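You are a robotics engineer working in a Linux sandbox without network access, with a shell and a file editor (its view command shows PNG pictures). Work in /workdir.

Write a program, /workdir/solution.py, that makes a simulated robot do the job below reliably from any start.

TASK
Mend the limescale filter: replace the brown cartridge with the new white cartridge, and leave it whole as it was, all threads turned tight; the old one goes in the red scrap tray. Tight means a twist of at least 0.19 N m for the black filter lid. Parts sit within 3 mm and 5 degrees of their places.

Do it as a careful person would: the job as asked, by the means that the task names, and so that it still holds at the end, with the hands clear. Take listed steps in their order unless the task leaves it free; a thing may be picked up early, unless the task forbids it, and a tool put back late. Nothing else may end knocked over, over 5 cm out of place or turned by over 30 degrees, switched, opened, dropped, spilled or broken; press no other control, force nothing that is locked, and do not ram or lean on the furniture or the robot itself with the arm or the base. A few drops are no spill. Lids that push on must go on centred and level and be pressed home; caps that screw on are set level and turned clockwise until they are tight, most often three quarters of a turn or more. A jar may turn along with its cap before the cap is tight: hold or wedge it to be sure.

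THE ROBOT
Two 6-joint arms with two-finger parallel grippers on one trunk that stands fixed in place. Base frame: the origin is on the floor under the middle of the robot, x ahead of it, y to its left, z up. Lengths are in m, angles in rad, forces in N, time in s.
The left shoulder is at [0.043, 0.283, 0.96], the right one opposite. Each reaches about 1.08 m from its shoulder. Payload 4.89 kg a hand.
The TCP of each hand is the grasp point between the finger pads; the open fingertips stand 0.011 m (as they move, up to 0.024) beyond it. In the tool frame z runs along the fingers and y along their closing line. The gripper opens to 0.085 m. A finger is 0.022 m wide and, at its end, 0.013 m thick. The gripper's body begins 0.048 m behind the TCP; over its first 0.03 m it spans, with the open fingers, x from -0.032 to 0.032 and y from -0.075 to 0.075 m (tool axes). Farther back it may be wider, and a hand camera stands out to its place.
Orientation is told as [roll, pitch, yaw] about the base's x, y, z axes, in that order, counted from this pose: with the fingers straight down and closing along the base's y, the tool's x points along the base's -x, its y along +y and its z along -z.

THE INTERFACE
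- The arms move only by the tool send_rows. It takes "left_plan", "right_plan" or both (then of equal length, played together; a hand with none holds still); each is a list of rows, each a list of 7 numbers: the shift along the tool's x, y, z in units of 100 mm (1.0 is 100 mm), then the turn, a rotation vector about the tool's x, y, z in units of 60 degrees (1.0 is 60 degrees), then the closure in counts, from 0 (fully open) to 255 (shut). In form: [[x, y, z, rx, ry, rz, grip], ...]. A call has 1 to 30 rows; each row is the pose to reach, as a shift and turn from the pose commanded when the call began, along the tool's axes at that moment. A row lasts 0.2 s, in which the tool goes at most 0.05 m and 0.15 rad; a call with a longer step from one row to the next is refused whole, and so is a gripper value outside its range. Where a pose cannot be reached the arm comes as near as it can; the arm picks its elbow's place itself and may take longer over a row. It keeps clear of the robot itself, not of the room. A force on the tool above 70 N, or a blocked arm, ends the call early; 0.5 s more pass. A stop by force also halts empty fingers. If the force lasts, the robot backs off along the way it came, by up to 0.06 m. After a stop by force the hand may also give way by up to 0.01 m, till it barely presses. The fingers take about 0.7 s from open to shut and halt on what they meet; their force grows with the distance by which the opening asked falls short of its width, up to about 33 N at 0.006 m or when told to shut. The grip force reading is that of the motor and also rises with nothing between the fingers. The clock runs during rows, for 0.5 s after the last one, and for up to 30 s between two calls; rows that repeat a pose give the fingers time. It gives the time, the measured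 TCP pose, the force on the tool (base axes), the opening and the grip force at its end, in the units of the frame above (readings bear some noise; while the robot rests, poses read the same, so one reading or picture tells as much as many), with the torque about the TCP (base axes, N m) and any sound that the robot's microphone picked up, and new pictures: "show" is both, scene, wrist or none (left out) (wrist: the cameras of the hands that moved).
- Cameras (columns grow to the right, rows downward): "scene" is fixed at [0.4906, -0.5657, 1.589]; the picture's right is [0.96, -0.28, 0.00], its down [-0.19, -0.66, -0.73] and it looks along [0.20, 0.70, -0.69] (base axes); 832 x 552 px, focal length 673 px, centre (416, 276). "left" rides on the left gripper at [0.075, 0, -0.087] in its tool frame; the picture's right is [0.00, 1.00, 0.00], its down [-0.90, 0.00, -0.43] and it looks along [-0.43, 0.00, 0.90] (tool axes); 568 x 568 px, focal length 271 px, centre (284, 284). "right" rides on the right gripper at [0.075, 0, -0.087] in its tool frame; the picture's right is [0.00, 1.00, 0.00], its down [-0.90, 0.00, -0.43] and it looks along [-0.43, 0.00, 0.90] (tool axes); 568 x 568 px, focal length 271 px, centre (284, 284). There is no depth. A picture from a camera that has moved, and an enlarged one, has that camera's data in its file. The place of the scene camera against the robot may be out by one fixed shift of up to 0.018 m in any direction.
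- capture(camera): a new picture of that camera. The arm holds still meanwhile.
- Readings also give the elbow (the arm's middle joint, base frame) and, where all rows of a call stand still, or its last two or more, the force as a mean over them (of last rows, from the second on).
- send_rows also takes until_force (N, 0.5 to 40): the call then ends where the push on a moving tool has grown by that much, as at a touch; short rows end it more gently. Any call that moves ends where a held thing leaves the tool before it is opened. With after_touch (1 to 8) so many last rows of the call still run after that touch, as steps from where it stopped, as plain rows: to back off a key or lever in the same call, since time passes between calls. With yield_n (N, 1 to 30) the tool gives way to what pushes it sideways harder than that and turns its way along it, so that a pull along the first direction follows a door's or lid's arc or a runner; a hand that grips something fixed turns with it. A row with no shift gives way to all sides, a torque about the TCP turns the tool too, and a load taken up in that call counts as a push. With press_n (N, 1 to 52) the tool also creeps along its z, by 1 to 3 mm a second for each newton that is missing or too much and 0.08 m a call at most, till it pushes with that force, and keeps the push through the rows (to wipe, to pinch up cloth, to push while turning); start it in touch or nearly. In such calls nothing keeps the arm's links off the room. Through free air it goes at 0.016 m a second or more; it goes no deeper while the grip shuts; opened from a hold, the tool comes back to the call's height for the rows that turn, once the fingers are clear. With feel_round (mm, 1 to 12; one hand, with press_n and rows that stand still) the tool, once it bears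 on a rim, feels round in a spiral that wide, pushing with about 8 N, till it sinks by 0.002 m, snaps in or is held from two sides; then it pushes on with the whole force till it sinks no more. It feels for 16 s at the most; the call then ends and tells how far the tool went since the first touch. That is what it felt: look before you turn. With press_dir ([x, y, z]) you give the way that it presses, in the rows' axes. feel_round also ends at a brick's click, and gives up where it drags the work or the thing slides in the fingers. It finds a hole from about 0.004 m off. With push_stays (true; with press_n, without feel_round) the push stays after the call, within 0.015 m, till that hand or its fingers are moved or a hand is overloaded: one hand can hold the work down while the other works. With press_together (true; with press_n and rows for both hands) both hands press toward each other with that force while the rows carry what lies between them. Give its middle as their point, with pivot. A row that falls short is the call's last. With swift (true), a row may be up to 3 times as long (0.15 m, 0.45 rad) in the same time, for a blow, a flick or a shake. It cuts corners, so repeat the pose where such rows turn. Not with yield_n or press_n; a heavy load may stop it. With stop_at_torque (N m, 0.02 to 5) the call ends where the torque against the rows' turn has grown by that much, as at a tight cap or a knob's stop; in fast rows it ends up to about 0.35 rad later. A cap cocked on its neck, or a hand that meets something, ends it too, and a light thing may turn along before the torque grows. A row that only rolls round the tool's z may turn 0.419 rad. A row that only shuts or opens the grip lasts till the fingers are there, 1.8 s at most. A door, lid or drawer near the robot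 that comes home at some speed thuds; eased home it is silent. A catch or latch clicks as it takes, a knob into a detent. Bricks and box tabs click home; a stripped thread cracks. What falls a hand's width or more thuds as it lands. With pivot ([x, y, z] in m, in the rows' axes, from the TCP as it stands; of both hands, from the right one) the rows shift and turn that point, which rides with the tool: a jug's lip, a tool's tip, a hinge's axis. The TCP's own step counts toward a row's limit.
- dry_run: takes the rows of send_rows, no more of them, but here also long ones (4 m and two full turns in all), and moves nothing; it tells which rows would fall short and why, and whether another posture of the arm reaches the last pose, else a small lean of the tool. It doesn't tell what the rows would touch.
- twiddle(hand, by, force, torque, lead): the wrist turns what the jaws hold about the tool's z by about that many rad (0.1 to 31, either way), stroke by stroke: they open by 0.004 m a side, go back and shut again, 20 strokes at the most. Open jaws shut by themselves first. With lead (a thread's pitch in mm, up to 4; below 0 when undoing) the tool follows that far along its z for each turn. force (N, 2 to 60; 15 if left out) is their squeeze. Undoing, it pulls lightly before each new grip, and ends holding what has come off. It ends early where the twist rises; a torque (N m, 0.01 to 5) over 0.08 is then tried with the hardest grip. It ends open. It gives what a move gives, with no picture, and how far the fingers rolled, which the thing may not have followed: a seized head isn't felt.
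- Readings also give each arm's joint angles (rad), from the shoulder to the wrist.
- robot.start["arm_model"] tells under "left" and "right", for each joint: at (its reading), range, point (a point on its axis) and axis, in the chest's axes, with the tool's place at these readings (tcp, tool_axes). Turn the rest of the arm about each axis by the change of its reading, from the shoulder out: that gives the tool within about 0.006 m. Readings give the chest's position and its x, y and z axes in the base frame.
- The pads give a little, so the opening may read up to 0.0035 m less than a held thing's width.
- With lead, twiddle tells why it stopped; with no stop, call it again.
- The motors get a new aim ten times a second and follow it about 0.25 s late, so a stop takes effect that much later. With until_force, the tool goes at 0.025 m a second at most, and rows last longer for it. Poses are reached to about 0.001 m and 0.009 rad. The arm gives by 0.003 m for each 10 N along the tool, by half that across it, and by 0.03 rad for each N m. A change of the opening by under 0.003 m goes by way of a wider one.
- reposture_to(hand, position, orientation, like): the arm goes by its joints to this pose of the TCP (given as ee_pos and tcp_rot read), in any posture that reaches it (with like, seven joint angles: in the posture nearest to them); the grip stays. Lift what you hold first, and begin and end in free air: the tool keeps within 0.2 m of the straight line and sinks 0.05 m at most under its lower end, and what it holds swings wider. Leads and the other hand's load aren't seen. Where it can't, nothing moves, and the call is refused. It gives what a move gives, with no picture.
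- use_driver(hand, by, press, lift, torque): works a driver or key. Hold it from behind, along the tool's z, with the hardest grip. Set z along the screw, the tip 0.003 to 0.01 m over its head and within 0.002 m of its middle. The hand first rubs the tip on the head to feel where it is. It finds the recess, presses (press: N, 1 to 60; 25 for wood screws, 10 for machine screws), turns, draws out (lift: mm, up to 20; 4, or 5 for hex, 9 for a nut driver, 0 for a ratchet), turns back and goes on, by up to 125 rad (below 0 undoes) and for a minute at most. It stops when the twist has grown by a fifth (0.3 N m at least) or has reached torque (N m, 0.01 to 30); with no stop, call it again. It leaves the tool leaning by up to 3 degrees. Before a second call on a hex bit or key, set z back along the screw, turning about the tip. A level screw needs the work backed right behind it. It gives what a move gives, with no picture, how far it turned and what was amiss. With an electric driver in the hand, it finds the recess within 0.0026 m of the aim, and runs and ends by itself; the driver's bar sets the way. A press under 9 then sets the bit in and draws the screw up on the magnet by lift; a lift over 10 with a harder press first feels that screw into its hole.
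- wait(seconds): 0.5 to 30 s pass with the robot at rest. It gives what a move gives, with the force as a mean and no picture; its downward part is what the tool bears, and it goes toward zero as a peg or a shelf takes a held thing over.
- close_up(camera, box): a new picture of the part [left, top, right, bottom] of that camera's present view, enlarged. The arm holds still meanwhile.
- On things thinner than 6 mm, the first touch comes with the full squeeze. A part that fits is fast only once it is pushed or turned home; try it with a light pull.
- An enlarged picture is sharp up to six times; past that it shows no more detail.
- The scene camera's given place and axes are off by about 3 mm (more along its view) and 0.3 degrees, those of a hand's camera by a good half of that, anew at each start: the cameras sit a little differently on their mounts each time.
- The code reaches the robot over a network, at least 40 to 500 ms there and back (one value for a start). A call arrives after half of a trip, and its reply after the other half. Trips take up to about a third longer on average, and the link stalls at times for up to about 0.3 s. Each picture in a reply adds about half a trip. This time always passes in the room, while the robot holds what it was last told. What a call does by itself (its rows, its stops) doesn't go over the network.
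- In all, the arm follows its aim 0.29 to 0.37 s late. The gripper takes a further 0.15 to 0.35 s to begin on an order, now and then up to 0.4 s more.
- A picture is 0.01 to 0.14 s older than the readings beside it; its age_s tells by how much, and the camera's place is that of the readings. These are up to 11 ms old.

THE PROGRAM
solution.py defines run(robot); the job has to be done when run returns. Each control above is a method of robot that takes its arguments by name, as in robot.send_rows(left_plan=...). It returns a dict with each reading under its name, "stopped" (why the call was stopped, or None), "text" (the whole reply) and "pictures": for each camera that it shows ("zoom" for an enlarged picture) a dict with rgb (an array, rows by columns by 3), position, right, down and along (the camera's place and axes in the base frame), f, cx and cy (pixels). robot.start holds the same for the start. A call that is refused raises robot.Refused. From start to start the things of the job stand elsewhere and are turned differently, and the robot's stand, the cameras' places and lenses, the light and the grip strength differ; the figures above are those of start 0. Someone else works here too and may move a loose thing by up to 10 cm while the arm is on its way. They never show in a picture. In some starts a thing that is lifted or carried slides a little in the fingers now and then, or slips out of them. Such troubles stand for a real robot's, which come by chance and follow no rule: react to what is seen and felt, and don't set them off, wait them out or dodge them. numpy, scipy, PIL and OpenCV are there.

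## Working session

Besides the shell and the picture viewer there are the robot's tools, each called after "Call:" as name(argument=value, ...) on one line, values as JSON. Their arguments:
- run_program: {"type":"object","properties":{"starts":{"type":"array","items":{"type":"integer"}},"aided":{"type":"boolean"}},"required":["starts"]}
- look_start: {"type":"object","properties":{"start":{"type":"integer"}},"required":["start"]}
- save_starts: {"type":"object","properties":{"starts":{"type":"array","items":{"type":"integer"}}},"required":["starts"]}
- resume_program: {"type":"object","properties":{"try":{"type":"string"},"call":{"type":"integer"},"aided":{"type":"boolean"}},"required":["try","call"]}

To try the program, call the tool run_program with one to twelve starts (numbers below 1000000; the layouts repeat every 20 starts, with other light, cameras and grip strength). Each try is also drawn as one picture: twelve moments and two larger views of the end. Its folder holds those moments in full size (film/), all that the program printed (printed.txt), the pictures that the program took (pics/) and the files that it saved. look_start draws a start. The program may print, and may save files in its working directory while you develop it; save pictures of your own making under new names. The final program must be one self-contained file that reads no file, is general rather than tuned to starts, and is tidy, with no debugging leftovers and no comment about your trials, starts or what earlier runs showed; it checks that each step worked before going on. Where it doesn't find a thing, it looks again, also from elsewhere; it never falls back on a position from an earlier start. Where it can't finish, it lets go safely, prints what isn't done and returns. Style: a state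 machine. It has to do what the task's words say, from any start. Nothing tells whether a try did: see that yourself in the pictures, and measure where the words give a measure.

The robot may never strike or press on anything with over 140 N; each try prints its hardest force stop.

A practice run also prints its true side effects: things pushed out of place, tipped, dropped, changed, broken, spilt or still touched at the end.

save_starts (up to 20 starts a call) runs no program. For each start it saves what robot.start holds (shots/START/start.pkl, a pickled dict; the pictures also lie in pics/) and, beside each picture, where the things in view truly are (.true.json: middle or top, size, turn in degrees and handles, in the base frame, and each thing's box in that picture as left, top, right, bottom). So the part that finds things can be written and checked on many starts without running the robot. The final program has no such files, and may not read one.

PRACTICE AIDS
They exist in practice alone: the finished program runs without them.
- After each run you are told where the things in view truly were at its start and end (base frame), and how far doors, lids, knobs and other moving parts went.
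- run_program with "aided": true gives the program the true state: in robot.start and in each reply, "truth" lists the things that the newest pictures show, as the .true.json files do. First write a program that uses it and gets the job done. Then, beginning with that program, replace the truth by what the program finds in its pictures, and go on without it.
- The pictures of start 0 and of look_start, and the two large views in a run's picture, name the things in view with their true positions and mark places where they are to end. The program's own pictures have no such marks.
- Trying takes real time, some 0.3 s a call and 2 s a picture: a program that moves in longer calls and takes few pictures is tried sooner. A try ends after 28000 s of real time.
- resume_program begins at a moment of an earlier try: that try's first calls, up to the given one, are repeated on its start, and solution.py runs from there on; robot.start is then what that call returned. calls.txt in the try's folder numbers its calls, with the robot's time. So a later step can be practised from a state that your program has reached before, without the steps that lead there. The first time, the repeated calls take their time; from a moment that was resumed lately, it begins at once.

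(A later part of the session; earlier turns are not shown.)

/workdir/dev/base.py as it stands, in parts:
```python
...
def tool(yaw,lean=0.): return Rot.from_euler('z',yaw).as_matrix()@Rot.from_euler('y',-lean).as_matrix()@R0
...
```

Call:
run_program(starts=[40,41,42,43,44,46,48,49,50,51,52,53], aided=true)

```text
start 40: the program ran to its end; ended at 732 s after 276 calls; force stops 0; side effects: filter old was dropped, not set down; filter lid was dropped, not set down; picture: runs/011_start40/film.png
truly, at the start (base frame, m): limescale filter housing middle [0.782, 0.0, 0.887], turned -74.0 degrees; white cartridge middle [0.634, -0.209, 0.887], turned -177.0 degrees; black filter lid middle [0.782, 0.0, 0.942], turned -74.0 degrees; filter scrap top [0.781, 0.301, 0.844], turned -100.0 degrees; small grey tray middle [0.762, -0.22, 0.846], turned -71.0 degrees; red scrap tray middle [0.781, 0.301, 0.857], turned -100.0 degrees
truly, at the end (base frame, m): limescale filter housing middle [0.782, 0.0, 0.887], turned -75.0 degrees; black filter lid middle [0.782, 0.0, 0.942], turned 135.0 degrees; brown cartridge middle [0.779, 0.295, 0.891], turned -51.0 degrees; filter scrap top [0.781, 0.301, 0.844], turned -100.0 degrees; red scrap tray middle [0.781, 0.301, 0.857], turned -100.0 degrees
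truly, parts that move: bucket handle turns from 93 (shut) to -93 (open) degrees: 93 at the start, 93 to 93 on the way, 93 at the end
UNSCREW: the part slipped out of the fingers
TAKE_OUT: the part slipped out of the fingers
INSERT_NEW: the part slipped out of the fingers
INSERT_NEW: the white cartridge has moved
Done: cartridge replaced, lid tight, old cartridge in the red tray.
t 732

start 41: the program ran to its end; ended at 457 s after 167 calls; force stops 0; side effects: filter old on the floor; filter lid on the floor; filter old was dropped, not set down; filter new was dropped, not set down; picture: runs/011_start41/film.png
truly, at the start (base frame, m): limescale filter housing middle [0.8, 0.045, 0.887], turned -77.0 degrees; white cartridge middle [0.793, -0.193, 0.891], turned 9.0 degrees; black filter lid middle [0.8, 0.045, 0.942], turned -77.0 degrees; filter scrap top [0.8, 0.329, 0.844], turned -113.0 degrees; small grey tray middle [0.765, -0.221, 0.846], turned -97.0 degrees; red scrap tray middle [0.8, 0.329, 0.857], turned -113.0 degrees
truly, at the end (base frame, m): limescale filter housing middle [0.8, 0.045, 0.887], turned -77.0 degrees; white cartridge middle [0.8, 0.045, 0.912], turned 32.0 degrees; brown cartridge middle [0.325, 0.149, 0.021], turned 104.0 degrees; filter scrap top [0.8, 0.331, 0.844], turned -113.0 degrees; red scrap tray middle [0.8, 0.331, 0.857], turned -113.0 degrees
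UNSCREW: the part slipped out of the fingers
TAKE_OUT: the part slipped out of the fingers
SCRAP_OLD: giving up, as the brown cartridge is nowhere to be seen
INSERT_NEW: the part slipped out of the fingers
FIT_LID: giving up, as the black lid is nowhere to be seen
Not done: the brown cartridge is not in the red tray; the lid is not screwed tight again.
t 457

start 42: the program ran to its end; ended at 738 s after 285 calls; force stops 0; side effects: filter old was dropped, not set down; picture: runs/011_start42/film.png
truly, at the start (base frame, m): limescale filter housing middle [0.813, -0.061, 0.887], turned -110.0 degrees; white cartridge middle [0.733, -0.365, 0.891], turned -32.0 degrees; black filter lid middle [0.813, -0.061, 0.942], turned -110.0 degrees; filter scrap top [0.793, 0.176, 0.844], turned -85.0 degrees; small grey tray middle [0.787, -0.358, 0.846], turned -101.0 degrees; red scrap tray middle [0.793, 0.176, 0.857], turned -85.0 degrees
truly, at the end (base frame, m): limescale filter housing middle [0.813, -0.061, 0.887], turned -110.0 degrees; black filter lid middle [0.813, -0.061, 0.942], turned 159.0 degrees; brown cartridge middle [0.826, -0.229, 0.86], turned -157.0 degrees; filter scrap top [0.793, 0.176, 0.844], turned -85.0 degrees; small grey tray middle [0.802, -0.356, 0.846], turned -101.0 degrees
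TAKE_OUT: the part slipped out of the fingers
SCRAP_OLD: the hand met something on its way down
SCRAP_OLD: the hand met something on its way down
SCRAP_OLD: the hand met something on its way down
SCRAP_OLD: the hand met something on its way down
SCRAP_OLD: the hand met something on its way down
SCRAP_OLD: the hand met something on its way down
SCRAP_OLD: the hand met something on its way down
SCRAP_OLD: the hand met something on its way down
SCRAP_OLD: giving up, as the step keeps failing
INSERT_NEW: the part slipped out of the fingers
Not done: the brown cartridge is not in the red tray.
t 738

start 43: the program ran to its end; ended at 520 s after 200 calls; force stops 0; side effects: filter lid on the floor; filter old was dropped, not set down; filter lid was dropped, not set down; filter new was dropped, not set down; picture: runs/011_start43/film.png
truly, at the start (base frame, m): limescale filter housing middle [0.779, -0.057, 0.887], turned -69.0 degrees; white cartridge middle [0.799, -0.31, 0.891], turned -114.0 degrees; black filter lid middle [0.779, -0.057, 0.942], turned -69.0 degrees; filter scrap top [0.767, 0.205, 0.844], turned -111.0 degrees; small grey tray middle [0.767, -0.317, 0.846], turned -125.0 degrees
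truly, at the end (base frame, m): limescale filter housing middle [0.779, -0.057, 0.887], turned -69.0 degrees; white cartridge middle [0.835, -0.219, 0.861], turned -140.0 degrees; black filter lid middle [0.06, -0.599, 0.031], turned -55.0 degrees; brown cartridge middle [0.766, 0.204, 0.891], turned -58.0 degrees; filter scrap top [0.767, 0.206, 0.844], turned -111.0 degrees; small grey tray middle [0.767, -0.317, 0.846], turned -125.0 degrees
UNSCREW: the part slipped out of the fingers
TAKE_OUT: the part slipped out of the fingers
INSERT_NEW: the part slipped out of the fingers
INSERT_NEW: the white cartridge has moved
INSERT_NEW: the white cartridge has moved
INSERT_NEW: the white cartridge has moved
INSERT_NEW: the white cartridge has moved
INSERT_NEW: the white cartridge has moved
INSERT_NEW: the white cartridge has moved
INSERT_NEW: the white cartridge has moved
INSERT_NEW: giving up, as the step keeps failing
Not done: the white cartridge is not in the filter; the lid is not screwed tight again.
t 520

start 44: the program ran to its end; ended at 510 s after 195 calls; force stops 0; side effects: filter old on the floor; picture: runs/011_start44/film.png
truly, at the start (base frame, m): limescale filter housing middle [0.873, -0.103, 0.887], turned -70.0 degrees; white cartridge middle [0.8, -0.461, 0.891], turned -133.0 degrees; black filter lid middle [0.873, -0.103, 0.942], turned -70.0 degrees; filter scrap top [0.827, 0.121, 0.844], turned -99.0 degrees; small grey tray middle [0.786, -0.426, 0.846], turned -92.0 degrees
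truly, at the end (base frame, m): limescale filter housing middle [0.873, -0.103, 0.887], turned -70.0 degrees; white cartridge middle [0.835, -0.315, 0.867], turned 128.0 degrees; black filter lid middle [0.751, -0.222, 0.871], turned -135.0 degrees; brown cartridge middle [0.38, -0.086, 0.021], turned -92.0 degrees; filter scrap top [0.827, 0.124, 0.844], turned -99.0 degrees; small grey tray middle [0.786, -0.426, 0.846], turned -92.0 degrees
UNSCREW: the part slipped out of the fingers
TAKE_OUT: the part slipped out of the fingers
SCRAP_OLD: giving up, as the brown cartridge is nowhere to be seen
INSERT_NEW: the part slipped out of the fingers
INSERT_NEW: the white cartridge has moved
INSERT_NEW: the white cartridge has moved
INSERT_NEW: the white cartridge has moved
INSERT_NEW: the white cartridge has moved
INSERT_NEW: the white cartridge has moved
INSERT_NEW: the white cartridge has moved
INSERT_NEW: the white cartridge has moved
INSERT_NEW: giving up, as the step keeps failing
Not done: the brown cartridge is not in the red tray; the white cartridge is not in the filter; the lid is not screwed tight again.
t 510

start 46: the program ran to its end; ended at 600 s after 217 calls; force stops 0; side effects: none; picture: runs/011_start46/film.png
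truly, at the start (base frame, m): limescale filter housing middle [0.751, -0.005, 0.887], turned -141.0 degrees; white cartridge middle [0.746, -0.239, 0.891], turned -52.0 degrees; black filter lid middle [0.751, -0.005, 0.942], turned -141.0 degrees; filter scrap top [0.744, 0.278, 0.844], turned -97.0 degrees; small grey tray middle [0.752, -0.279, 0.846], turned -76.0 degrees; red scrap tray middle [0.744, 0.278, 0.857], turned -97.0 degrees
truly, at the end (base frame, m): limescale filter housing middle [0.751, -0.005, 0.887], turned -141.0 degrees; white cartridge middle [0.751, -0.005, 0.912], turned -42.0 degrees; black filter lid middle [0.751, -0.005, 0.942], turned 128.0 degrees; brown cartridge middle [0.746, 0.277, 0.865], turned 89.0 degrees; filter scrap top [0.744, 0.278, 0.844], turned -97.0 degrees; red scrap tray middle [0.744, 0.278, 0.857], turned -97.0 degrees; small grey tray middle [0.752, -0.279, 0.846], turned -76.0 degrees
TAKE_OUT: the part slipped out of the fingers
INSERT_NEW: the part slipped out of the fingers
Done: cartridge replaced, lid tight, old cartridge in the red tray.
t 600

start 48: the program ran to its end; ended at 543 s after 190 calls; force stops 0; side effects: filter old was dropped, not set down; filter new was dropped, not set down; filter lid was dropped, not set down; picture: runs/011_start48/film.png
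truly, at the start (base frame, m): limescale filter housing middle [0.833, -0.037, 0.887], turned -65.0 degrees; white cartridge middle [0.687, -0.148, 0.887], turned 74.0 degrees; black filter lid middle [0.833, -0.037, 0.942], turned -65.0 degrees; filter scrap top [0.784, 0.237, 0.844], turned -95.0 degrees; small grey tray middle [0.827, -0.316, 0.846], turned -80.0 degrees; red scrap tray middle [0.784, 0.237, 0.857], turned -95.0 degrees
truly, at the end (base frame, m): limescale filter housing middle [0.833, -0.037, 0.887], turned -65.0 degrees; white cartridge middle [0.718, -0.109, 0.861], turned 115.0 degrees; black filter lid middle [0.772, -0.263, 0.878], turned -9.0 degrees; brown cartridge middle [1.149, 0.196, 0.86], turned -149.0 degrees; filter scrap top [0.784, 0.237, 0.844], turned -95.0 degrees
truly, parts that move: bucket handle turns from 93 (shut) to -93 (open) degrees: 93 at the start, 93 to 93 on the way, 93 at the end
UNSCREW: the part slipped out of the fingers
TAKE_OUT: the part slipped out of the fingers
SCRAP_OLD: giving up, as the brown cartridge is nowhere to be seen
INSERT_NEW: the part slipped out of the fingers
INSERT_NEW: the white cartridge has moved
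INSERT_NEW: the white cartridge has moved
INSERT_NEW: the white cartridge has moved
INSERT_NEW: the white cartridge has moved
INSERT_NEW: the white cartridge has moved
INSERT_NEW: the white cartridge has moved
INSERT_NEW: the white cartridge has moved
INSERT_NEW: giving up, as the step keeps failing
Not done: the brown cartridge is not in the red tray; the white cartridge is not in the filter; the lid is not screwed tight again.
t 542

start 49: the program ran to its end; ended at 536 s after 197 calls; force stops 0; side effects: none; picture: runs/011_start49/film.png
truly, at the start (base frame, m): limescale filter housing middle [0.799, -0.012, 0.887], turned -76.0 degrees; white cartridge middle [0.717, -0.317, 0.891], turned -168.0 degrees; black filter lid middle [0.799, -0.012, 0.942], turned -76.0 degrees; filter scrap top [0.752, 0.275, 0.844], turned -63.0 degrees; red scrap tray middle [0.752, 0.275, 0.857], turned -63.0 degrees; small grey tray middle [0.742, -0.285, 0.846], turned -76.0 degrees
truly, at the end (base frame, m): limescale filter housing middle [0.799, -0.012, 0.887], turned -76.0 degrees; white cartridge middle [0.742, -0.18, 0.867], turned 149.0 degrees; black filter lid middle [0.701, -0.146, 0.865], turned 179.0 degrees; brown cartridge middle [0.751, 0.262, 0.864], turned 89.0 degrees; filter scrap top [0.752, 0.275, 0.844], turned -63.0 degrees; small grey tray middle [0.742, -0.285, 0.846], turned -76.0 degrees; red scrap tray middle [0.752, 0.275, 0.857], turned -63.0 degrees
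truly, parts that move: spray bottle trigger turns from 0 (shut) to 20 (open) degrees: -0 at the start, -0 to -0 on the way, -0 at the end
TAKE_OUT: the part slipped out of the fingers
INSERT_NEW: the part slipped out of the fingers
INSERT_NEW: the hand met something on its way down
INSERT_NEW: the hand met something on its way down
INSERT_NEW: the hand met something on its way down
INSERT_NEW: the hand met something on its way down
INSERT_NEW: the hand met something on its way down
INSERT_NEW: the hand met something on its way down
INSERT_NEW: the hand met something on its way down
INSERT_NEW: giving up, as the step keeps failing
Not done: the white cartridge is not in the filter; the lid is not screwed tight again.
t 536

start 50: the program ran to its end; ended at 705 s after 276 calls; force stops 0; side effects: filter old was dropped, not set down; filter new was dropped, not set down; picture: runs/011_start50/film.png
truly, at the start (base frame, m): limescale filter housing middle [0.79, -0.07, 0.887], turned -74.0 degrees; white cartridge middle [0.745, -0.42, 0.891], turned 125.0 degrees; black filter lid middle [0.79, -0.07, 0.942], turned -74.0 degrees; filter scrap top [0.736, 0.188, 0.844], turned -107.0 degrees; small grey tray middle [0.768, -0.37, 0.846], turned -97.0 degrees; red scrap tray middle [0.736, 0.188, 0.857], turned -107.0 degrees
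truly, at the end (base frame, m): limescale filter housing middle [0.79, -0.07, 0.887], turned -74.0 degrees; black filter lid middle [0.79, -0.07, 0.942], turned 101.0 degrees; brown cartridge middle [0.747, 0.183, 0.864], turned 82.0 degrees; filter scrap top [0.735, 0.189, 0.844], turned -108.0 degrees; small grey tray middle [0.766, -0.377, 0.846], turned -94.0 degrees; red scrap tray middle [0.735, 0.189, 0.857], turned -108.0 degrees
UNSCREW: the part slipped out of the fingers
TAKE_OUT: the part slipped out of the fingers
SCRAP_OLD: the hand met something on its way down
SCRAP_OLD: the hand met something on its way down
INSERT_NEW: the part slipped out of the fingers
Done: cartridge replaced, lid tight, old cartridge in the red tray.
t 704

start 51: the program ran to its end; ended at 886 s after 322 calls; force stops 0; side effects: filter new was dropped, not set down; filter old was dropped, not set down; filter lid was dropped, not set down; picture: runs/011_start51/film.png
truly, at the start (base frame, m): limescale filter housing middle [0.752, -0.087, 0.887], turned -52.0 degrees; white cartridge middle [0.764, -0.26, 0.891], turned 57.0 degrees; black filter lid middle [0.752, -0.087, 0.942], turned -52.0 degrees; filter scrap top [0.756, 0.236, 0.844], turned -86.0 degrees; red scrap tray middle [0.756, 0.236, 0.857], turned -86.0 degrees; small grey tray middle [0.804, -0.313, 0.846], turned -90.0 degrees
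truly, at the end (base frame, m): limescale filter housing middle [0.752, -0.087, 0.887], turned -52.0 degrees; white cartridge middle [0.753, -0.088, 0.912], turned 137.0 degrees; black filter lid middle [0.752, -0.087, 0.942], turned -105.0 degrees; brown cartridge middle [0.758, 0.229, 0.865], turned -95.0 degrees; filter scrap top [0.756, 0.236, 0.844], turned -86.0 degrees; red scrap tray middle [0.756, 0.236, 0.857], turned -86.0 degrees; small grey tray middle [0.804, -0.313, 0.846], turned -90.0 degrees
TAKE_OUT: the part slipped out of the fingers
INSERT_NEW: the part slipped out of the fingers
INSERT_NEW: the white cartridge has moved
INSERT_NEW: the white cartridge has moved
INSERT_NEW: the white cartridge has moved
INSERT_NEW: the white cartridge has moved
FIT_LID: the part slipped out of the fingers
Done: cartridge replaced, lid tight, old cartridge in the red tray.
t 886

start 52: the program ran to its end; ended at 447 s after 155 calls; force stops 0; side effects: filter lid is still touched; picture: runs/011_start52/film.png
truly, at the start (base frame, m): limescale filter housing middle [0.714, -0.064, 0.887], turned -100.0 degrees; white cartridge middle [0.749, -0.204, 0.887], turned -36.0 degrees; black filter lid middle [0.714, -0.064, 0.942], turned -100.0 degrees; filter scrap top [0.753, 0.177, 0.844], turned -70.0 degrees; red scrap tray middle [0.753, 0.177, 0.857], turned -70.0 degrees; small grey tray middle [0.742, -0.394, 0.846], turned -108.0 degrees
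truly, at the end (base frame, m): limescale filter housing middle [0.714, -0.064, 0.887], turned -100.0 degrees; white cartridge middle [0.727, -0.393, 0.865], turned -96.0 degrees; black filter lid middle [0.714, -0.064, 0.949], turned -117.0 degrees; brown cartridge middle [0.714, -0.064, 0.912], turned -100.0 degrees; filter scrap top [0.753, 0.177, 0.844], turned -70.0 degrees; red scrap tray middle [0.753, 0.177, 0.857], turned -70.0 degrees; limescale filter leaflet middle [0.99, -0.239, 0.973], turned -96.0 degrees; small grey tray middle [0.742, -0.394, 0.846], turned -108.0 degrees
UNSCREW: the part slipped out of the fingers
SCRAP_OLD: giving up, as the brown cartridge is nowhere to be seen
INSERT_NEW: the part slipped out of the fingers
INSERT_NEW: the filter has moved
ocess_time(); r = f(s, *a, **k)
                                  ~^^^^^^^^^^^^
  File "solution.py", line 716, in step
    return getattr(self, state.name.lower())()
           ~~~~~~~~~~~~~~~~~~~~~~~~~~~~~~~~~^^
  File "solution.py", line 802, in unscrew
    if hand.force[2] > -1.5 and self.lift(COVER, Part(LID, hand.tcp + lid, UP)):
                                ~~~~~~~~~^^^^^^^^^^^^^^^^^^^^^^^^^^^^^^^^^^^^^^
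  File "solution.py", line 1261, in g
    if name != 'step': L('  %s%s -> %s' % (name, _show(a), _show(r)), after(s) if after else '', '(%.1fs)' % (_time.process_time() - t))
                                                                      ~~~~~^^^
  File "solution.py", line 1268, in <lambda>
    _wrap(Job, 'lift', lambda s: 'load %s' % s.hand.load.foot)
                                             ^^^^^^^^^^^^^^^^
AttributeError: 'NoneType' object has no attribute 'foot'

t 447

start 53: the program ran to its end; ended at 445 s after 177 calls; force stops 0; side effects: filter old was dropped, not set down; picture: runs/011_start53/film.png
truly, at the start (base frame, m): limescale filter housing middle [0.817, -0.063, 0.887], turned -62.0 degrees; white cartridge middle [0.807, -0.328, 0.891], turned -104.0 degrees; black filter lid middle [0.817, -0.063, 0.942], turned -62.0 degrees; filter scrap top [0.75, 0.229, 0.844], turned -77.0 degrees; red scrap tray middle [0.75, 0.229, 0.857], turned -77.0 degrees
truly, at the end (base frame, m): limescale filter housing middle [0.817, -0.063, 0.887], turned -62.0 degrees; white cartridge middle [0.904, -0.172, 0.86], turned 21.0 degrees; black filter lid middle [0.705, -0.168, 0.865], turned -164.0 degrees; brown cartridge middle [0.811, 0.111, 0.86], turned 140.0 degrees; filter scrap top [0.75, 0.229, 0.844], turned -77.0 degrees; red scrap tray middle [0.75, 0.229, 0.857], turned -77.0 degrees
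TAKE_OUT: the part slipped out of the fingers
SCRAP_OLD: the hand met something on its way down
SCRAP_OLD: the hand met something on its way down
SCRAP_OLD: the hand met something on its way down
SCRAP_OLD: the hand met something on its way down
SCRAP_OLD: the hand met something on its way down
SCRAP_OLD: the hand met something on its way down
SCRAP_OLD: the hand met something on its way down
SCRAP_OLD: the hand met something on its way down
SCRAP_OLD: giving up, as the step keeps failing
INSERT_NEW: the part slipped out of the fingers
INSERT_NEW: giving up, as the white cartridge is out of reach
Not done: the brown cartridge is not in the red tray; the white cartridge is not in the filter; the lid is not screwed tight again.
t 445
```

```bash
cd /workdir; cat > dev/sh.sh <<'E'
#!/bin/bash
# usage: sh.sh rundir from-regex nlines
cut -c1-${4:-200} runs/$1/log.txt | grep -v '^       e' | awk '!/^    #/ || /STOP/' | sed 's/stopped in row//; s/the force on the tool.*/FORCE/' | sed -n "/$2/,\$p" | head -$3
E
chmod +x dev/sh.sh; for d in runs/011_*; do echo $d; grep -A6 INJECT $d/log.txt | grep -E "INJECT|  T " | cut -c1-190; done
```

```text
runs/011_start40
  INJECT drop black lid row 2 of 11 near [ 0.7774 -0.1686  1.0245]
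       T [('black', [0.853, -0.362, 0.871], -153.0, 101)]
  INJECT drop brown cartridge row 4 of 16 near [0.7792 0.1332 1.05  ]
       T [('brown', [0.78, 0.12, 0.887], -65.0, 0)]
  INJECT drop white cartridge row 2 of 14 near [ 0.6819 -0.1378  1.0517]
       T [('white', [0.648, -0.086, 0.861], -160.0, 90)]
runs/011_start41
  INJECT drop black lid row 8 of 17 near [0.7629 0.1456 1.0245]
       T [('black', [-0.298, 0.474, 0.042], -19.0, 117), ('red s', [0.8, 0.33, 0.857], -113.0, 0)]
       T [('black', [-0.217, 0.179, 0.031], 5.0, 102), ('brown', [0.8, 0.045, 0.912], -77.0, 0)]
  INJECT drop brown cartridge row 4 of 15 near [0.7988 0.1797 1.0517]
       T [('brown', [0.398, 0.143, 0.035], -127.0, 71), ('red s', [0.8, 0.331, 0.857], -113.0, 0)]
       T [('brown', [0.325, 0.149, 0.021], 104.0, 90)]
  INJECT drop white cartridge row 9 of 14 near [0.7979 0.0361 1.0522]
       T [('white', [0.702, -0.084, 0.86], 33.0, 90)]
runs/011_start42
  INJECT drop brown cartridge row 0 of 14 near [ 0.8071 -0.0259  1.0523]
       T [('white', [0.733, -0.366, 0.891], -32.0, 0), ('brown', [0.822, -0.232, 0.86], -163.0, 90)]
  INJECT drop white cartridge row 3 of 17 near [ 0.7587 -0.264   1.0519]
       T [('white', [0.75, -0.34, 0.865], -7.0, 90)]
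runs/011_start43
  INJECT drop black lid row 8 of 20 near [0.7336 0.0149 1.0254]
       T [('black', [0.52, 0.035, 0.484], -145.0, 85)]
       T [('black', [0.085, -0.609, 0.031], 162.0, 101), ('brown', [0.779, -0.057, 0.912], -69.0, 0)]
  INJECT drop brown cartridge row 6 of 15 near [0.7664 0.1149 1.0511]
       T [('brown', [0.771, 0.09, 0.887], -67.0, 0), ('red s', [0.767, 0.206, 0.857], -111.0, 0)]
  INJECT drop white cartridge row 6 of 14 near [ 0.7832 -0.129   1.0515]
       T [('white', [0.835, -0.219, 0.861], -140.0, 90)]
runs/011_start44
  INJECT drop black lid row 7 of 12 near [ 0.8213 -0.1365  1.0254]
       T [('black', [0.743, -0.218, 0.871], -73.0, 101)]
       T [('black', [0.751, -0.222, 0.871], -135.0, 101), ('brown', [0.873, -0.103, 0.912], -70.0, 0)]
  INJECT drop brown cartridge row 1 of 13 near [ 0.8552 -0.0488  1.0526]
       T [('brown', [0.38, -0.086, 0.021], -92.0, 90), ('red s', [0.827, 0.124, 0.857], -99.0, 0)]
  INJECT drop white cartridge row 3 of 19 near [ 0.821  -0.3569  1.0513]
       T [('white', [0.835, -0.315, 0.867], 128.0, 99)]
runs/011_start46
  INJECT drop brown cartridge row 2 of 15 near [0.747  0.0803 1.0521]
       T [('brown', [0.8, 0.123, 0.868], 82.0, 101)]
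  INJECT drop white cartridge row 8 of 13 near [ 0.7501 -0.0137  1.0521]
       T [('white', [0.752, -0.038, 0.982], -36.0, 9)]
       T [('white', [0.748, -0.026, 0.984], -36.0, 5)]
runs/011_start48
  INJECT drop black lid row 1 of 12 near [ 0.8336 -0.0698  1.0255]
       T [('black', [0.772, -0.263, 0.878], -9.0, 89)]
       T [('brown', [0.833, -0.037, 0.912], -65.0, 0)]
  INJECT drop brown cartridge row 1 of 15 near [0.8194 0.023  1.0514]
       T [('brown', [1.149, 0.196, 0.86], -149.0, 90)]
  INJECT drop white cartridge row 4 of 11 near [ 0.7917 -0.0667  1.0523]
       T [('white', [0.718, -0.109, 0.861], 115.0, 90)]
runs/011_start49
  INJECT drop brown cartridge row 2 of 16 near [0.7835 0.0686 1.0516]
       T [('brown', [0.849, 0.182, 0.861], 105.0, 90)]
  INJECT drop white cartridge row 2 of 17 near [ 0.7376 -0.2383  1.0515]
       T [('white', [0.742, -0.18, 0.867], 149.0, 100), ('black', [0.701, -0.146, 0.865], 179.0, 0)]
runs/011_start50
  INJECT drop black lid row 7 of 12 near [ 0.7897 -0.1371  1.0251]
       T [('white', [0.745, -0.423, 0.891], 126.0, 0), ('black', [0.72, -0.177, 0.873], 106.0, 158)]
       T [('brown', [0.79, -0.07, 0.912], -74.0, 0)]
  INJECT drop brown cartridge row 2 of 15 near [0.7723 0.01   1.0517]
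       T [('brown', [0.813, 0.071, 0.86], 122.0, 90)]
  INJECT drop white cartridge row 1 of 18 near [ 0.7521 -0.362   1.0529]
       T [('white', [0.753, -0.375, 0.891], 127.0, 0)]
runs/011_start51
  INJECT drop brown cartridge row 6 of 17 near [0.7506 0.0915 1.0524]
       T [('brown', [0.831, 0.081, 0.861], -79.0, 90)]
  INJECT drop white cartridge row 6 of 11 near [ 0.752  -0.0959  1.0519]
       T [('white', [0.768, -0.19, 0.874], -8.0, 109)]
  INJECT drop black lid row 4 of 10 near [ 0.7445 -0.064   1.0251]
       T [('white', [0.753, -0.088, 0.912], 137.0, 0), ('black', [0.722, 0.07, 0.865], -176.0, 180), ('brown', [0.758, 0.229, 0.865], -95.0, 90)]
runs/011_start52
  INJECT drop black lid row 0 of 13 near [ 0.7152 -0.0859  1.0253]
       T [('black', [0.716, -0.078, 0.96], -58.0, 31)]
       T [('brown', [0.714, -0.065, 0.913], -100.0, 1)]
  INJECT drop white cartridge row 3 of 10 near [ 0.7241 -0.1052  1.052 ]
       T [('white', [0.848, -0.182, 0.86], -59.0, 90), ('black', [0.715, -0.078, 0.96], -58.0, 30)]
runs/011_start53
  INJECT drop brown cartridge row 3 of 16 near [0.7892 0.0425 1.0513]
       T [('brown', [0.811, 0.111, 0.86], 140.0, 90)]
  INJECT drop white cartridge row 7 of 15 near [ 0.8141 -0.132   1.0527]
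       T [('white', [0.904, -0.172, 0.86], 21.0, 90)]
```

```bash
cd /workdir; dev/sh.sh 011_start42 "== SCRAP_OLD" 22; echo; dev/sh.sh 011_start49 "== INSERT_NEW" 34 | tail -18; echo; dev/sh.sh 011_start53 "== SCRAP_OLD" 20; echo; dev/sh.sh 011_start53 "INJECT drop white" 20
```

```text
== SCRAP_OLD t193
  candidates[brown cartridge, [view, view], [0.784  0.1772 0.8878], 0.17] -> []  (0.0s)
  candidates[brown cartridge, [view, view], [ 0.8125 -0.0611  0.8403], 0.6] -> [cart foot [ 0.8306 -0.2782  0.869 ] tilt 1.69 hd 1.80 sup 0.66 ERR [-2.2 -0.2  3.4]]  (1.5s)
  candidates[brown cartridge, [view, view], [ 0.8198 -0.2322  0.8634], 0.17] -> [cart foot [ 0.8351 -0.278   0.8624] tilt 1.58 hd 1.87 sup 0.65 ERR [-0.7 -0.5  1.9]]  (1.3s)
  examine[brown cartridge] -> [cart foot [ 0.8353 -0.2779  0.8625] tilt 1.58 hd 1.87 sup 0.63 ERR [-0.6 -0.5  2.1], view]  (3.2s)
  tray_middle[] -> [0.7879 0.1766 0.8443]  (0.0s)
  plan[brown cartridge, Goal([0.7879 0.1766 0.8443] 1.57 None)] -> [right, Pose([ 0.8125 -0.2034  0.8714] -1.27 0.30)]  (0.0s)
    #89 r t244 n17 g48 [0.8132, -0.2032, 0.9085] [-0.005, -0.298, -1.274] F [0.6, 0.0, 2.0] Mz -0.01 w 0.0693 q [1.091, 1.473]  STOP  9 (right hand): FORCE
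PRINT SCRAP_OLD: the hand met something on its way down
== RECOVER t244
       T [('brown', [0.822, -0.231, 0.86], -163.0, 90)]
== INSPECT t249
  view_filter[] -> view empty foot [ 0.813  -0.0612  0.8403] tilt 0.00 hd 0.00 sup 0.84 ERR [-0.  -0.2  0.3] (0.6s)
  find_occupant[view] -> None [] (0.4s)
== SCRAP_OLD t254
  examine[brown cartridge] -> [cart foot [ 0.8343 -0.2773  0.8633] tilt 1.53 hd 1.87 sup 0.68 ERR [-1.8 -0.9  5.1], view]  (0.1s)
  tray_middle[] -> [0.7879 0.1766 0.8443]  (0.0s)
  plan[brown cartridge, Goal([0.7879 0.1766 0.8443] 1.57 None)] -> [right, Pose([ 0.8115 -0.2038  0.8759] -1.27 0.20)]  (0.1s)
    #99 r t270 n17 g48 [0.8116, -0.204, 0.9083] [0.0, -0.202, -1.269] F [0.4, -0.1, 0.9] Mz 0.0 w 0.0695 q [1.107, 1.436]  STOP  10 (right hand): FORCE
PRINT SCRAP_OLD: the hand met something on its way down
== RECOVER t270
== INSPECT t274

== INSERT_NEW t300
  candidates[white cartridge, [view, view], [ 0.7984 -0.0118  0.8876], 0.17] -> []  (0.9s)
  candidates[white cartridge, [view, view], [ 0.7994 -0.0118  0.8401], 0.6] -> [cart foot [ 0.7192 -0.2196  0.873 ] tilt 1.70 hd 1.07 sup 0.75 ERR [ 0.   1.6 -0.3]]  (1.5s)
  candidates[white cartridge, [view, view], [ 0.742  -0.1784  0.8667], 0.17] -> [cart foot [ 0.7186 -0.2201  0.8743] tilt 1.70 hd 1.06 sup 0.79 ERR [-0.5  1.   1.1]]  (0.5s)
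  examine[white cartridge] -> [cart foot [ 0.7184 -0.2203  0.8742] tilt 1.70 hd 1.06 sup 0.78 ERR [-0.7  0.9  1.1], view]  (3.3s)
  free_spot[[ 0.7413 -0.1791  0.8681]] -> [ 0.7314 -0.2998  0.8401]  (0.1s)
  plan[white cartridge, Goal([ 0.7314 -0.2998  0.8401] 0.00 None)] -> None  (0.1s)
  plan[white cartridge, Goal([ 0.7314 -0.2998  0.8401] 1.57 -2.3)] -> [right, Pose([ 0.7551 -0.1543  0.8745] -2.08 0.10)]  (0.0s)
    #132 r t352 n17 g48 [0.755, -0.1551, 0.9069] [-0.002, -0.094, -2.08] F [-0.1, -0.1, 1.5] Mz -0.03 w 0.0697 q [1.183, 2.288]  STOP  10 (right hand): FORCE
PRINT INSERT_NEW: the hand met something on its way down
== RECOVER t352
== INSPECT t356
  view_filter[] -> view empty foot [ 0.7992 -0.0117  0.8401] tilt 0.00 hd 0.00 sup 0.91 ERR [0.2 0.3 0.1] (0.7s)
  find_occupant[view] -> None [] (0.3s)
== INSERT_NEW t362
  examine[white cartridge] -> [cart foot [ 0.7187 -0.2203  0.8749] tilt 1.70 hd 1.07 sup 0.83 ERR [-0.6  1.   1.9], view]  (0.1s)
  free_spot[[ 0.7414 -0.179   0.8689]] -> [ 0.7312 -0.2997  0.8401]  (0.1s)
  plan[white cartridge, Goal([ 0.7312 -0.2997  0.8401] 0.00 None)] -> None  (0.0s)

== SCRAP_OLD t179
  candidates[brown cartridge, [view, view], [0.7494 0.2307 0.8875], 0.17] -> [cart foot [0.7804 0.0752 0.8622] tilt 1.55 hd 0.88 sup 0.71 ERR [-0.2  0.7  3.2]]  (0.5s)
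  examine[brown cartridge] -> [cart foot [0.781  0.075  0.8631] tilt 1.55 hd 0.88 sup 0.77 ERR [0.3 0.6 3.9], view]  (0.8s)
  tray_middle[] -> [0.7512 0.2279 0.844 ]  (0.0s)
  plan[brown cartridge, Goal([0.7512 0.2279 0.844 ] 1.57 None)] -> [left, Pose([0.8288 0.1328 0.8743] 0.88 0.00)]  (0.0s)
    #77 l t207 n17 g48 [0.8285, 0.1328, 0.8911] [0.003, 0.002, 0.885] F [0.1, -0.9, 1.2] Mz 0.0 w 0.0691 q [0.925, 1.079]  STOP  13 (left hand): FORCE
PRINT SCRAP_OLD: the hand met something on its way down
== RECOVER t207
== INSPECT t210
  view_filter[] -> view empty foot [ 0.8174 -0.0634  0.84  ] tilt 0.00 hd 0.00 sup 0.80 ERR [ 0.4 -0.4  0. ] (0.7s)
  find_occupant[view] -> None [] (0.3s)
== SCRAP_OLD t215
  examine[brown cartridge] -> [cart foot [0.7816 0.0749 0.8611] tilt 1.52 hd 0.88 sup 0.81 ERR [0.8 0.6 3.4], view]  (0.1s)
  tray_middle[] -> [0.7511 0.2279 0.844 ]  (0.0s)
  plan[brown cartridge, Goal([0.7511 0.2279 0.844 ] 1.57 None)] -> [left, Pose([0.8292 0.1328 0.8747] 0.88 0.00)]  (0.0s)
    #87 l t231 n17 g48 [0.829, 0.1329, 0.8913] [0.0, 0.0, 0.887] F [1.6, 0.6, 1.5] Mz -0.03 w 0.069 q [0.929, 1.08]  STOP  13 (left hand): FORCE
PRINT SCRAP_OLD: the hand met something on its way down
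== RECOVER t231
== INSPECT t235
  view_filter[] -> view empty foot [ 0.8172 -0.0634  0.84  ] tilt 0.00 hd 0.00 sup 0.80 ERR [ 0.2 -0.4  0. ] (0.8s)

  INJECT drop white cartridge row 7 of 15 near [ 0.8141 -0.132   1.0527]
       T [('white', [0.904, -0.172, 0.86], 21.0, 90)]
PRINT INSERT_NEW: the part slipped out of the fingers
== RECOVER t420
== INSPECT t424
  view_filter[] -> view empty foot [ 0.817  -0.0632  0.84  ] tilt 0.00 hd 0.00 sup 0.85 ERR [-0.  -0.2  0. ] (0.8s)
  find_occupant[view] -> None ['cart foot [ 0.8164 -0.0641  0.84  ] tilt 0.00 hd 0.00 sup 0.00 ERR [-87.6 107.9  27.5]'] (0.4s)
== INSERT_NEW t426
  candidates[white cartridge, [view, view], [ 0.8164 -0.0641  0.8875], 0.17] -> [cart foot [ 0.8851 -0.1268  0.8637] tilt 1.58 hd -1.20 sup 0.72 ERR [-1.7  0.9  3.1]]  (1.2s)
  examine[white cartridge] -> [cart foot [ 0.882  -0.1268  0.8718] tilt 1.66 hd -1.16 sup 0.66 ERR [-3.2  1.8  7.5], view]  (1.4s)
  free_spot[[ 0.9008 -0.1702  0.8675]] -> [ 0.845  -0.4512  0.84  ]  (0.1s)
  plan[white cartridge, Goal([ 0.845  -0.4512  0.84  ] 0.00 None)] -> None  (0.0s)
  plan[white cartridge, Goal([ 0.845  -0.4512  0.84  ] 1.57 -2.3)] -> None  (0.0s)
PRINT INSERT_NEW: giving up, as the white cartridge is out of reach
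== WITHDRAW t441
PRINT Not done: the brown cartridge is not in the red tray; the white cartridge is not in the filter; the lid is not screwed tight again.
```

```bash
cd /workdir; for s in 40 43 44 48 51; do echo "#### $s"; dev/sh.sh 011_start$s "INJECT drop white" 30 | grep -vE "view_filter|find_occ|==|tray_m"; done
```

```text
#### 40
  INJECT drop white cartridge row 2 of 14 near [ 0.6819 -0.1378  1.0517]
       T [('white', [0.648, -0.086, 0.861], -160.0, 90)]
PRINT INSERT_NEW: the part slipped out of the fingers
  candidates[white cartridge, [view, view], [0.782  0.     0.8876], 0.17] -> [cart foot [ 0.6647 -0.1293  0.8619] tilt 1.55 hd 1.94 sup 0.69 ERR [-0.3  1.1  1.9]]  (0.5s)
  examine[white cartridge] -> [cart foot [ 0.6642 -0.1304  0.8602] tilt 1.54 hd 1.93 sup 0.64 ERR [-0.3  0.1  0.7], view]  (0.7s)
  free_spot[[ 0.6477 -0.0859  0.8617]] -> [ 0.7062 -0.3836  0.8401]  (0.1s)
  plan[white cartridge, Goal([ 0.7062 -0.3836  0.8401] 0.00 None)] -> [right, Pose([ 0.6357 -0.0534  0.8695] 1.93 -0.80)]  (0.1s)
  fit in pick cart foot [ 0.6636 -0.128   0.8608] tilt 1.54 hd 1.93 sup 0.39 ERR [-0.9  2.5  1.3] moved [-0.7  2.4  0.6]
PRINT INSERT_NEW: the white cartridge has moved
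  examine[white cartridge] -> [cart foot [ 0.6629 -0.1315  0.8641] tilt 1.61 hd 1.91 sup 0.71 ERR [-0.8 -0.8  1.1], view]  (0.1s)
  free_spot[[ 0.6472 -0.0868  0.8621]] -> [ 0.7063 -0.3834  0.8401]  (0.1s)
  plan[white cartridge, Goal([ 0.7063 -0.3834  0.8401] 0.00 None)] -> [right, Pose([ 0.6357 -0.0541  0.8679] 1.91 -0.80)]  (0.1s)
  fit in pick cart foot [ 0.6638 -0.1301  0.8619] tilt 1.61 hd 1.91 sup 0.46 ERR [ 0.1  0.7 -1.1] moved [ 0.9  1.4 -2.2]
       T [('white', [0.647, -0.087, 0.86], -160.0, 90)]
       T [('white', [0.648, -0.086, 0.889], -160.0, 90)]
       T [('white', [0.648, -0.086, 1.047], -161.0, 90)]
  lift[white cartridge, cart foot [ 0.6634 -0.1308  0.863 ] tilt 1.61 hd 1.91 sup 0.71 ERR [  -0.4   -0.  -186. ]] -> True load [ 0.0533 -0.      0.0621] (0.0s)
  best_release[Goal([ 0.7063 -0.3834  0.8401] 0.00 None)] -> Pose([ 0.6979 -0.3821  0.9215] -0.15 0.81)  (0.0s)
       T [('white', [0.662, -0.254, 1.019], 114.0, 35)]
       T [('white', [0.708, -0.383, 1.017], 63.0, 2)]
#### 43
  INJECT drop white cartridge row 6 of 14 near [ 0.7832 -0.129   1.0515]
       T [('white', [0.835, -0.219, 0.861], -140.0, 90)]
PRINT INSERT_NEW: the part slipped out of the fingers
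  candidates[white cartridge, [view, view], [ 0.7774 -0.058   0.8876], 0.17] -> []  (0.5s)
  candidates[white cartridge, [view, view], [ 0.779  -0.0562  0.8401], 0.6] -> [cart foot [ 0.8028 -0.182   0.8596] tilt 1.49 hd -0.89 sup 0.83 ERR [-2.3  0.3  2.3]]  (1.5s)
  candidates[white cartridge, [view, view], [ 0.8327 -0.2187  0.8633], 0.17] -> [cart foot [ 0.804  -0.1833  0.8622] tilt 1.59 hd -0.87 sup 0.80 ERR [-0.3 -0.5  0.4]]  (0.6s)
  examine[white cartridge] -> [cart foot [ 0.8039 -0.1829  0.862 ] tilt 1.60 hd -0.87 sup 0.79 ERR [-0.4 -0.2 -0.2], view]  (3.1s)
  free_spot[[ 0.8346 -0.2192  0.8608]] -> [ 0.763  -0.3162  0.8401]  (0.1s)
  plan[white cartridge, Goal([ 0.763  -0.3162  0.8401] 0.00 None)] -> None  (0.0s)
  plan[white cartridge, Goal([ 0.763  -0.3162  0.8401] 1.57 -2.3)] -> [right, Pose([ 0.8523 -0.2402  0.8701] 2.27 0.00)]  (0.0s)
  fit in pick cart foot [ 0.8045 -0.1828  0.8604] tilt 1.60 hd -0.87 sup 0.42 ERR [ 0.2 -0.  -1.8] moved [ 0.6  0.2 -1.6]
PRINT INSERT_NEW: the white cartridge has moved
  examine[white cartridge] -> [cart foot [ 0.8043 -0.1823  0.8612] tilt 1.54 hd -0.88 sup 0.87 ERR [-0.5  0.   1.8], view]  (0.1s)
  free_spot[[ 0.8345 -0.219   0.8628]] -> [ 0.7631 -0.3163  0.8401]  (0.1s)
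  plan[white cartridge, Goal([ 0.7631 -0.3163  0.8401] 0.00 None)] -> None  (0.0s)
  plan[white cartridge, Goal([ 0.7631 -0.3163  0.8401] 1.57 -2.3)] -> [right, Pose([ 0.8519 -0.2402  0.8737] 2.26 0.00)]  (0.0s)
  fit in pick cart foot [ 0.8059 -0.1843  0.862 ] tilt 1.54 hd -0.88 sup 0.19 ERR [ 1.  -2.   2.6] moved [ 1.6 -2.   0.8]
PRINT INSERT_NEW: the white cartridge has moved
#### 44
  INJECT drop white cartridge row 3 of 19 near [ 0.821  -0.3569  1.0513]
       T [('white', [0.835, -0.315, 0.867], 128.0, 99)]
PRINT INSERT_NEW: the part slipped out of the fingers
  candidates[white cartridge, [view, view], [ 0.8725 -0.1029  0.8877], 0.17] -> []  (0.7s)
  candidates[white cartridge, [view, view], [ 0.8731 -0.103   0.8402], 0.6] -> [cart foot [ 0.8242 -0.3609  0.8743] tilt 1.71 hd 1.37 sup 0.63 ERR [-1.3  0.2  0.8]]  (1.6s)
  candidates[white cartridge, [view, view], [ 0.8337 -0.3148  0.8678], 0.17] -> [cart foot [ 0.8249 -0.3615  0.8728] tilt 1.71 hd 1.36 sup 0.74 ERR [-0.3 -0.5 -0.7]]  (0.5s)
  examine[white cartridge] -> [cart foot [ 0.8248 -0.3617  0.8729] tilt 1.71 hd 1.36 sup 0.74 ERR [-0.2 -0.7 -0.5], view]  (3.2s)
  free_spot[[ 0.8348 -0.3157  0.8665]] -> [ 0.7771 -0.423   0.8402]  (0.1s)
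  plan[white cartridge, Goal([ 0.7771 -0.423   0.8402] 0.00 None)] -> None  (0.0s)
  plan[white cartridge, Goal([ 0.7771 -0.423   0.8402] 1.57 -2.3)] -> [right, Pose([ 0.8408 -0.288   0.8727] -1.79 0.10)]  (0.0s)
  fit in pick cart foot [ 0.8254 -0.3616  0.8698] tilt 1.71 hd 1.36 sup 0.42 ERR [ 0.4 -0.6 -3.6] moved [ 0.6  0.2 -3.1]
PRINT INSERT_NEW: the white cartridge has moved
  examine[white cartridge] -> [cart foot [ 0.8248 -0.3613  0.8747] tilt 1.70 hd 1.37 sup 0.79 ERR [-0.7 -0.2  1.6], view]  (0.1s)
  free_spot[[ 0.8343 -0.3152  0.8686]] -> [ 0.7774 -0.4229  0.8402]  (0.1s)
  plan[white cartridge, Goal([ 0.7774 -0.4229  0.8402] 0.00 None)] -> None  (0.1s)
  plan[white cartridge, Goal([ 0.7774 -0.4229  0.8402] 1.57 -2.3)] -> [right, Pose([ 0.8399 -0.2874  0.875 ] -1.77 0.10)]  (0.0s)
  fit in pick cart foot [ 0.8263 -0.3601  0.8742] tilt 1.70 hd 1.37 sup 0.26 ERR [0.7 1.1 1.1] moved [ 1.4  1.3 -0.5]
PRINT INSERT_NEW: the white cartridge has moved
#### 48
  INJECT drop white cartridge row 4 of 11 near [ 0.7917 -0.0667  1.0523]
       T [('white', [0.718, -0.109, 0.861], 115.0, 90)]
PRINT INSERT_NEW: the part slipped out of the fingers
  candidates[white cartridge, [view, view], [ 0.8308 -0.039   0.8876], 0.17] -> [cart foot [ 0.7602 -0.0886  0.8617] tilt 1.55 hd -2.70 sup 0.83 ERR [-0.7  0.2  1.9]]  (0.6s)
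  examine[white cartridge] -> [cart foot [ 0.7597 -0.0891  0.8614] tilt 1.56 hd -2.70 sup 0.66 ERR [-1.3 -0.2  0.7], view]  (0.9s)
  free_spot[[ 0.7167 -0.1092  0.8617]] -> [ 0.8612 -0.3328  0.8401]  (0.3s)
  plan[white cartridge, Goal([ 0.8612 -0.3328  0.8401] 0.00 None)] -> [right, Pose([ 0.6867 -0.1233  0.8701] 0.44 0.60)]  (0.0s)
  fit in pick cart foot [ 0.7589 -0.0892  0.8608] tilt 1.56 hd -2.70 sup 0.28 ERR [-2.1 -0.3  0.1] moved [-0.8 -0.1 -0.6]
PRINT INSERT_NEW: the white cartridge has moved
  examine[white cartridge] -> [cart foot [ 0.7596 -0.0888  0.8634] tilt 1.64 hd -2.70 sup 0.63 ERR [-1.2 -0.1 -1. ], view]  (0.1s)
  free_spot[[ 0.7168 -0.1091  0.86  ]] -> [ 0.8608 -0.3331  0.8401]  (0.2s)
  plan[white cartridge, Goal([ 0.8608 -0.3331  0.8401] 0.00 None)] -> [right, Pose([ 0.6869 -0.1233  0.8663] 0.44 0.60)]  (0.1s)
  fit in pick cart foot [ 0.7611 -0.0883  0.8654] tilt 1.64 hd -2.70 sup 0.43 ERR [0.3 0.4 1.1] moved [1.5 0.5 2.1]
PRINT INSERT_NEW: the white cartridge has moved
  examine[white cartridge] -> [cart foot [ 0.7594 -0.0885  0.8628] tilt 1.64 hd -2.70 sup 0.61 ERR [-1.3  0.1 -1.7], view]  (0.1s)
#### 51
  INJECT drop white cartridge row 6 of 11 near [ 0.752  -0.0959  1.0519]
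       T [('white', [0.768, -0.19, 0.874], -8.0, 109)]
PRINT INSERT_NEW: the part slipped out of the fingers
  candidates[white cartridge, [view, view], [ 0.7495 -0.0883  0.8877], 0.17] -> [cart foot [ 0.7722 -0.1418  0.8682] tilt 1.54 hd -1.62 sup 0.60 ERR [ 1.9  0.8 -4.3]]  (1.0s)
  examine[white cartridge] -> [cart foot [ 0.7699 -0.1419  0.8709] tilt 1.55 hd -1.60 sup 0.52 ERR [ 0.7  0.6 -1.9], view]  (1.2s)
  free_spot[[ 0.7687 -0.1894  0.8721]] -> [ 0.768  -0.4633  0.8402]  (0.1s)
  plan[white cartridge, Goal([ 0.768  -0.4633  0.8402] 0.00 None)] -> [right, Pose([ 0.7678 -0.224   0.8798] -1.60 -0.80)]  (0.1s)
  fit in pick cart foot [ 0.7732 -0.1461  0.8704] tilt 1.55 hd -1.60 sup 0.26 ERR [ 4.  -3.6 -2.4] moved [ 3.3 -4.2 -0.6]
PRINT INSERT_NEW: the white cartridge has moved
  examine[white cartridge] -> [cart foot [ 0.7682 -0.1428  0.8771] tilt 1.62 hd -1.59 sup 0.56 ERR [-0.8 -0.2  0.6], view]  (0.1s)
  free_spot[[ 0.7672 -0.1902  0.8746]] -> [ 0.7682 -0.4634  0.8402]  (0.1s)
  plan[white cartridge, Goal([ 0.7682 -0.4634  0.8402] 0.00 None)] -> [right, Pose([ 0.7665 -0.2248  0.8801] -1.59 -0.80)]  (0.1s)
  fit in pick cart foot [ 0.7708 -0.1449  0.8771] tilt 1.62 hd -1.59 sup 0.20 ERR [ 1.9 -2.3  0.6] moved [ 2.6 -2.2  0. ]
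PRINT INSERT_NEW: the white cartridge has moved
  examine[white cartridge] -> [cart foot [ 0.7673 -0.1425  0.8804] tilt 1.66 hd -1.58 sup 0.56 ERR [-1.1  0.1  2.3], view]  (0.1s)
```

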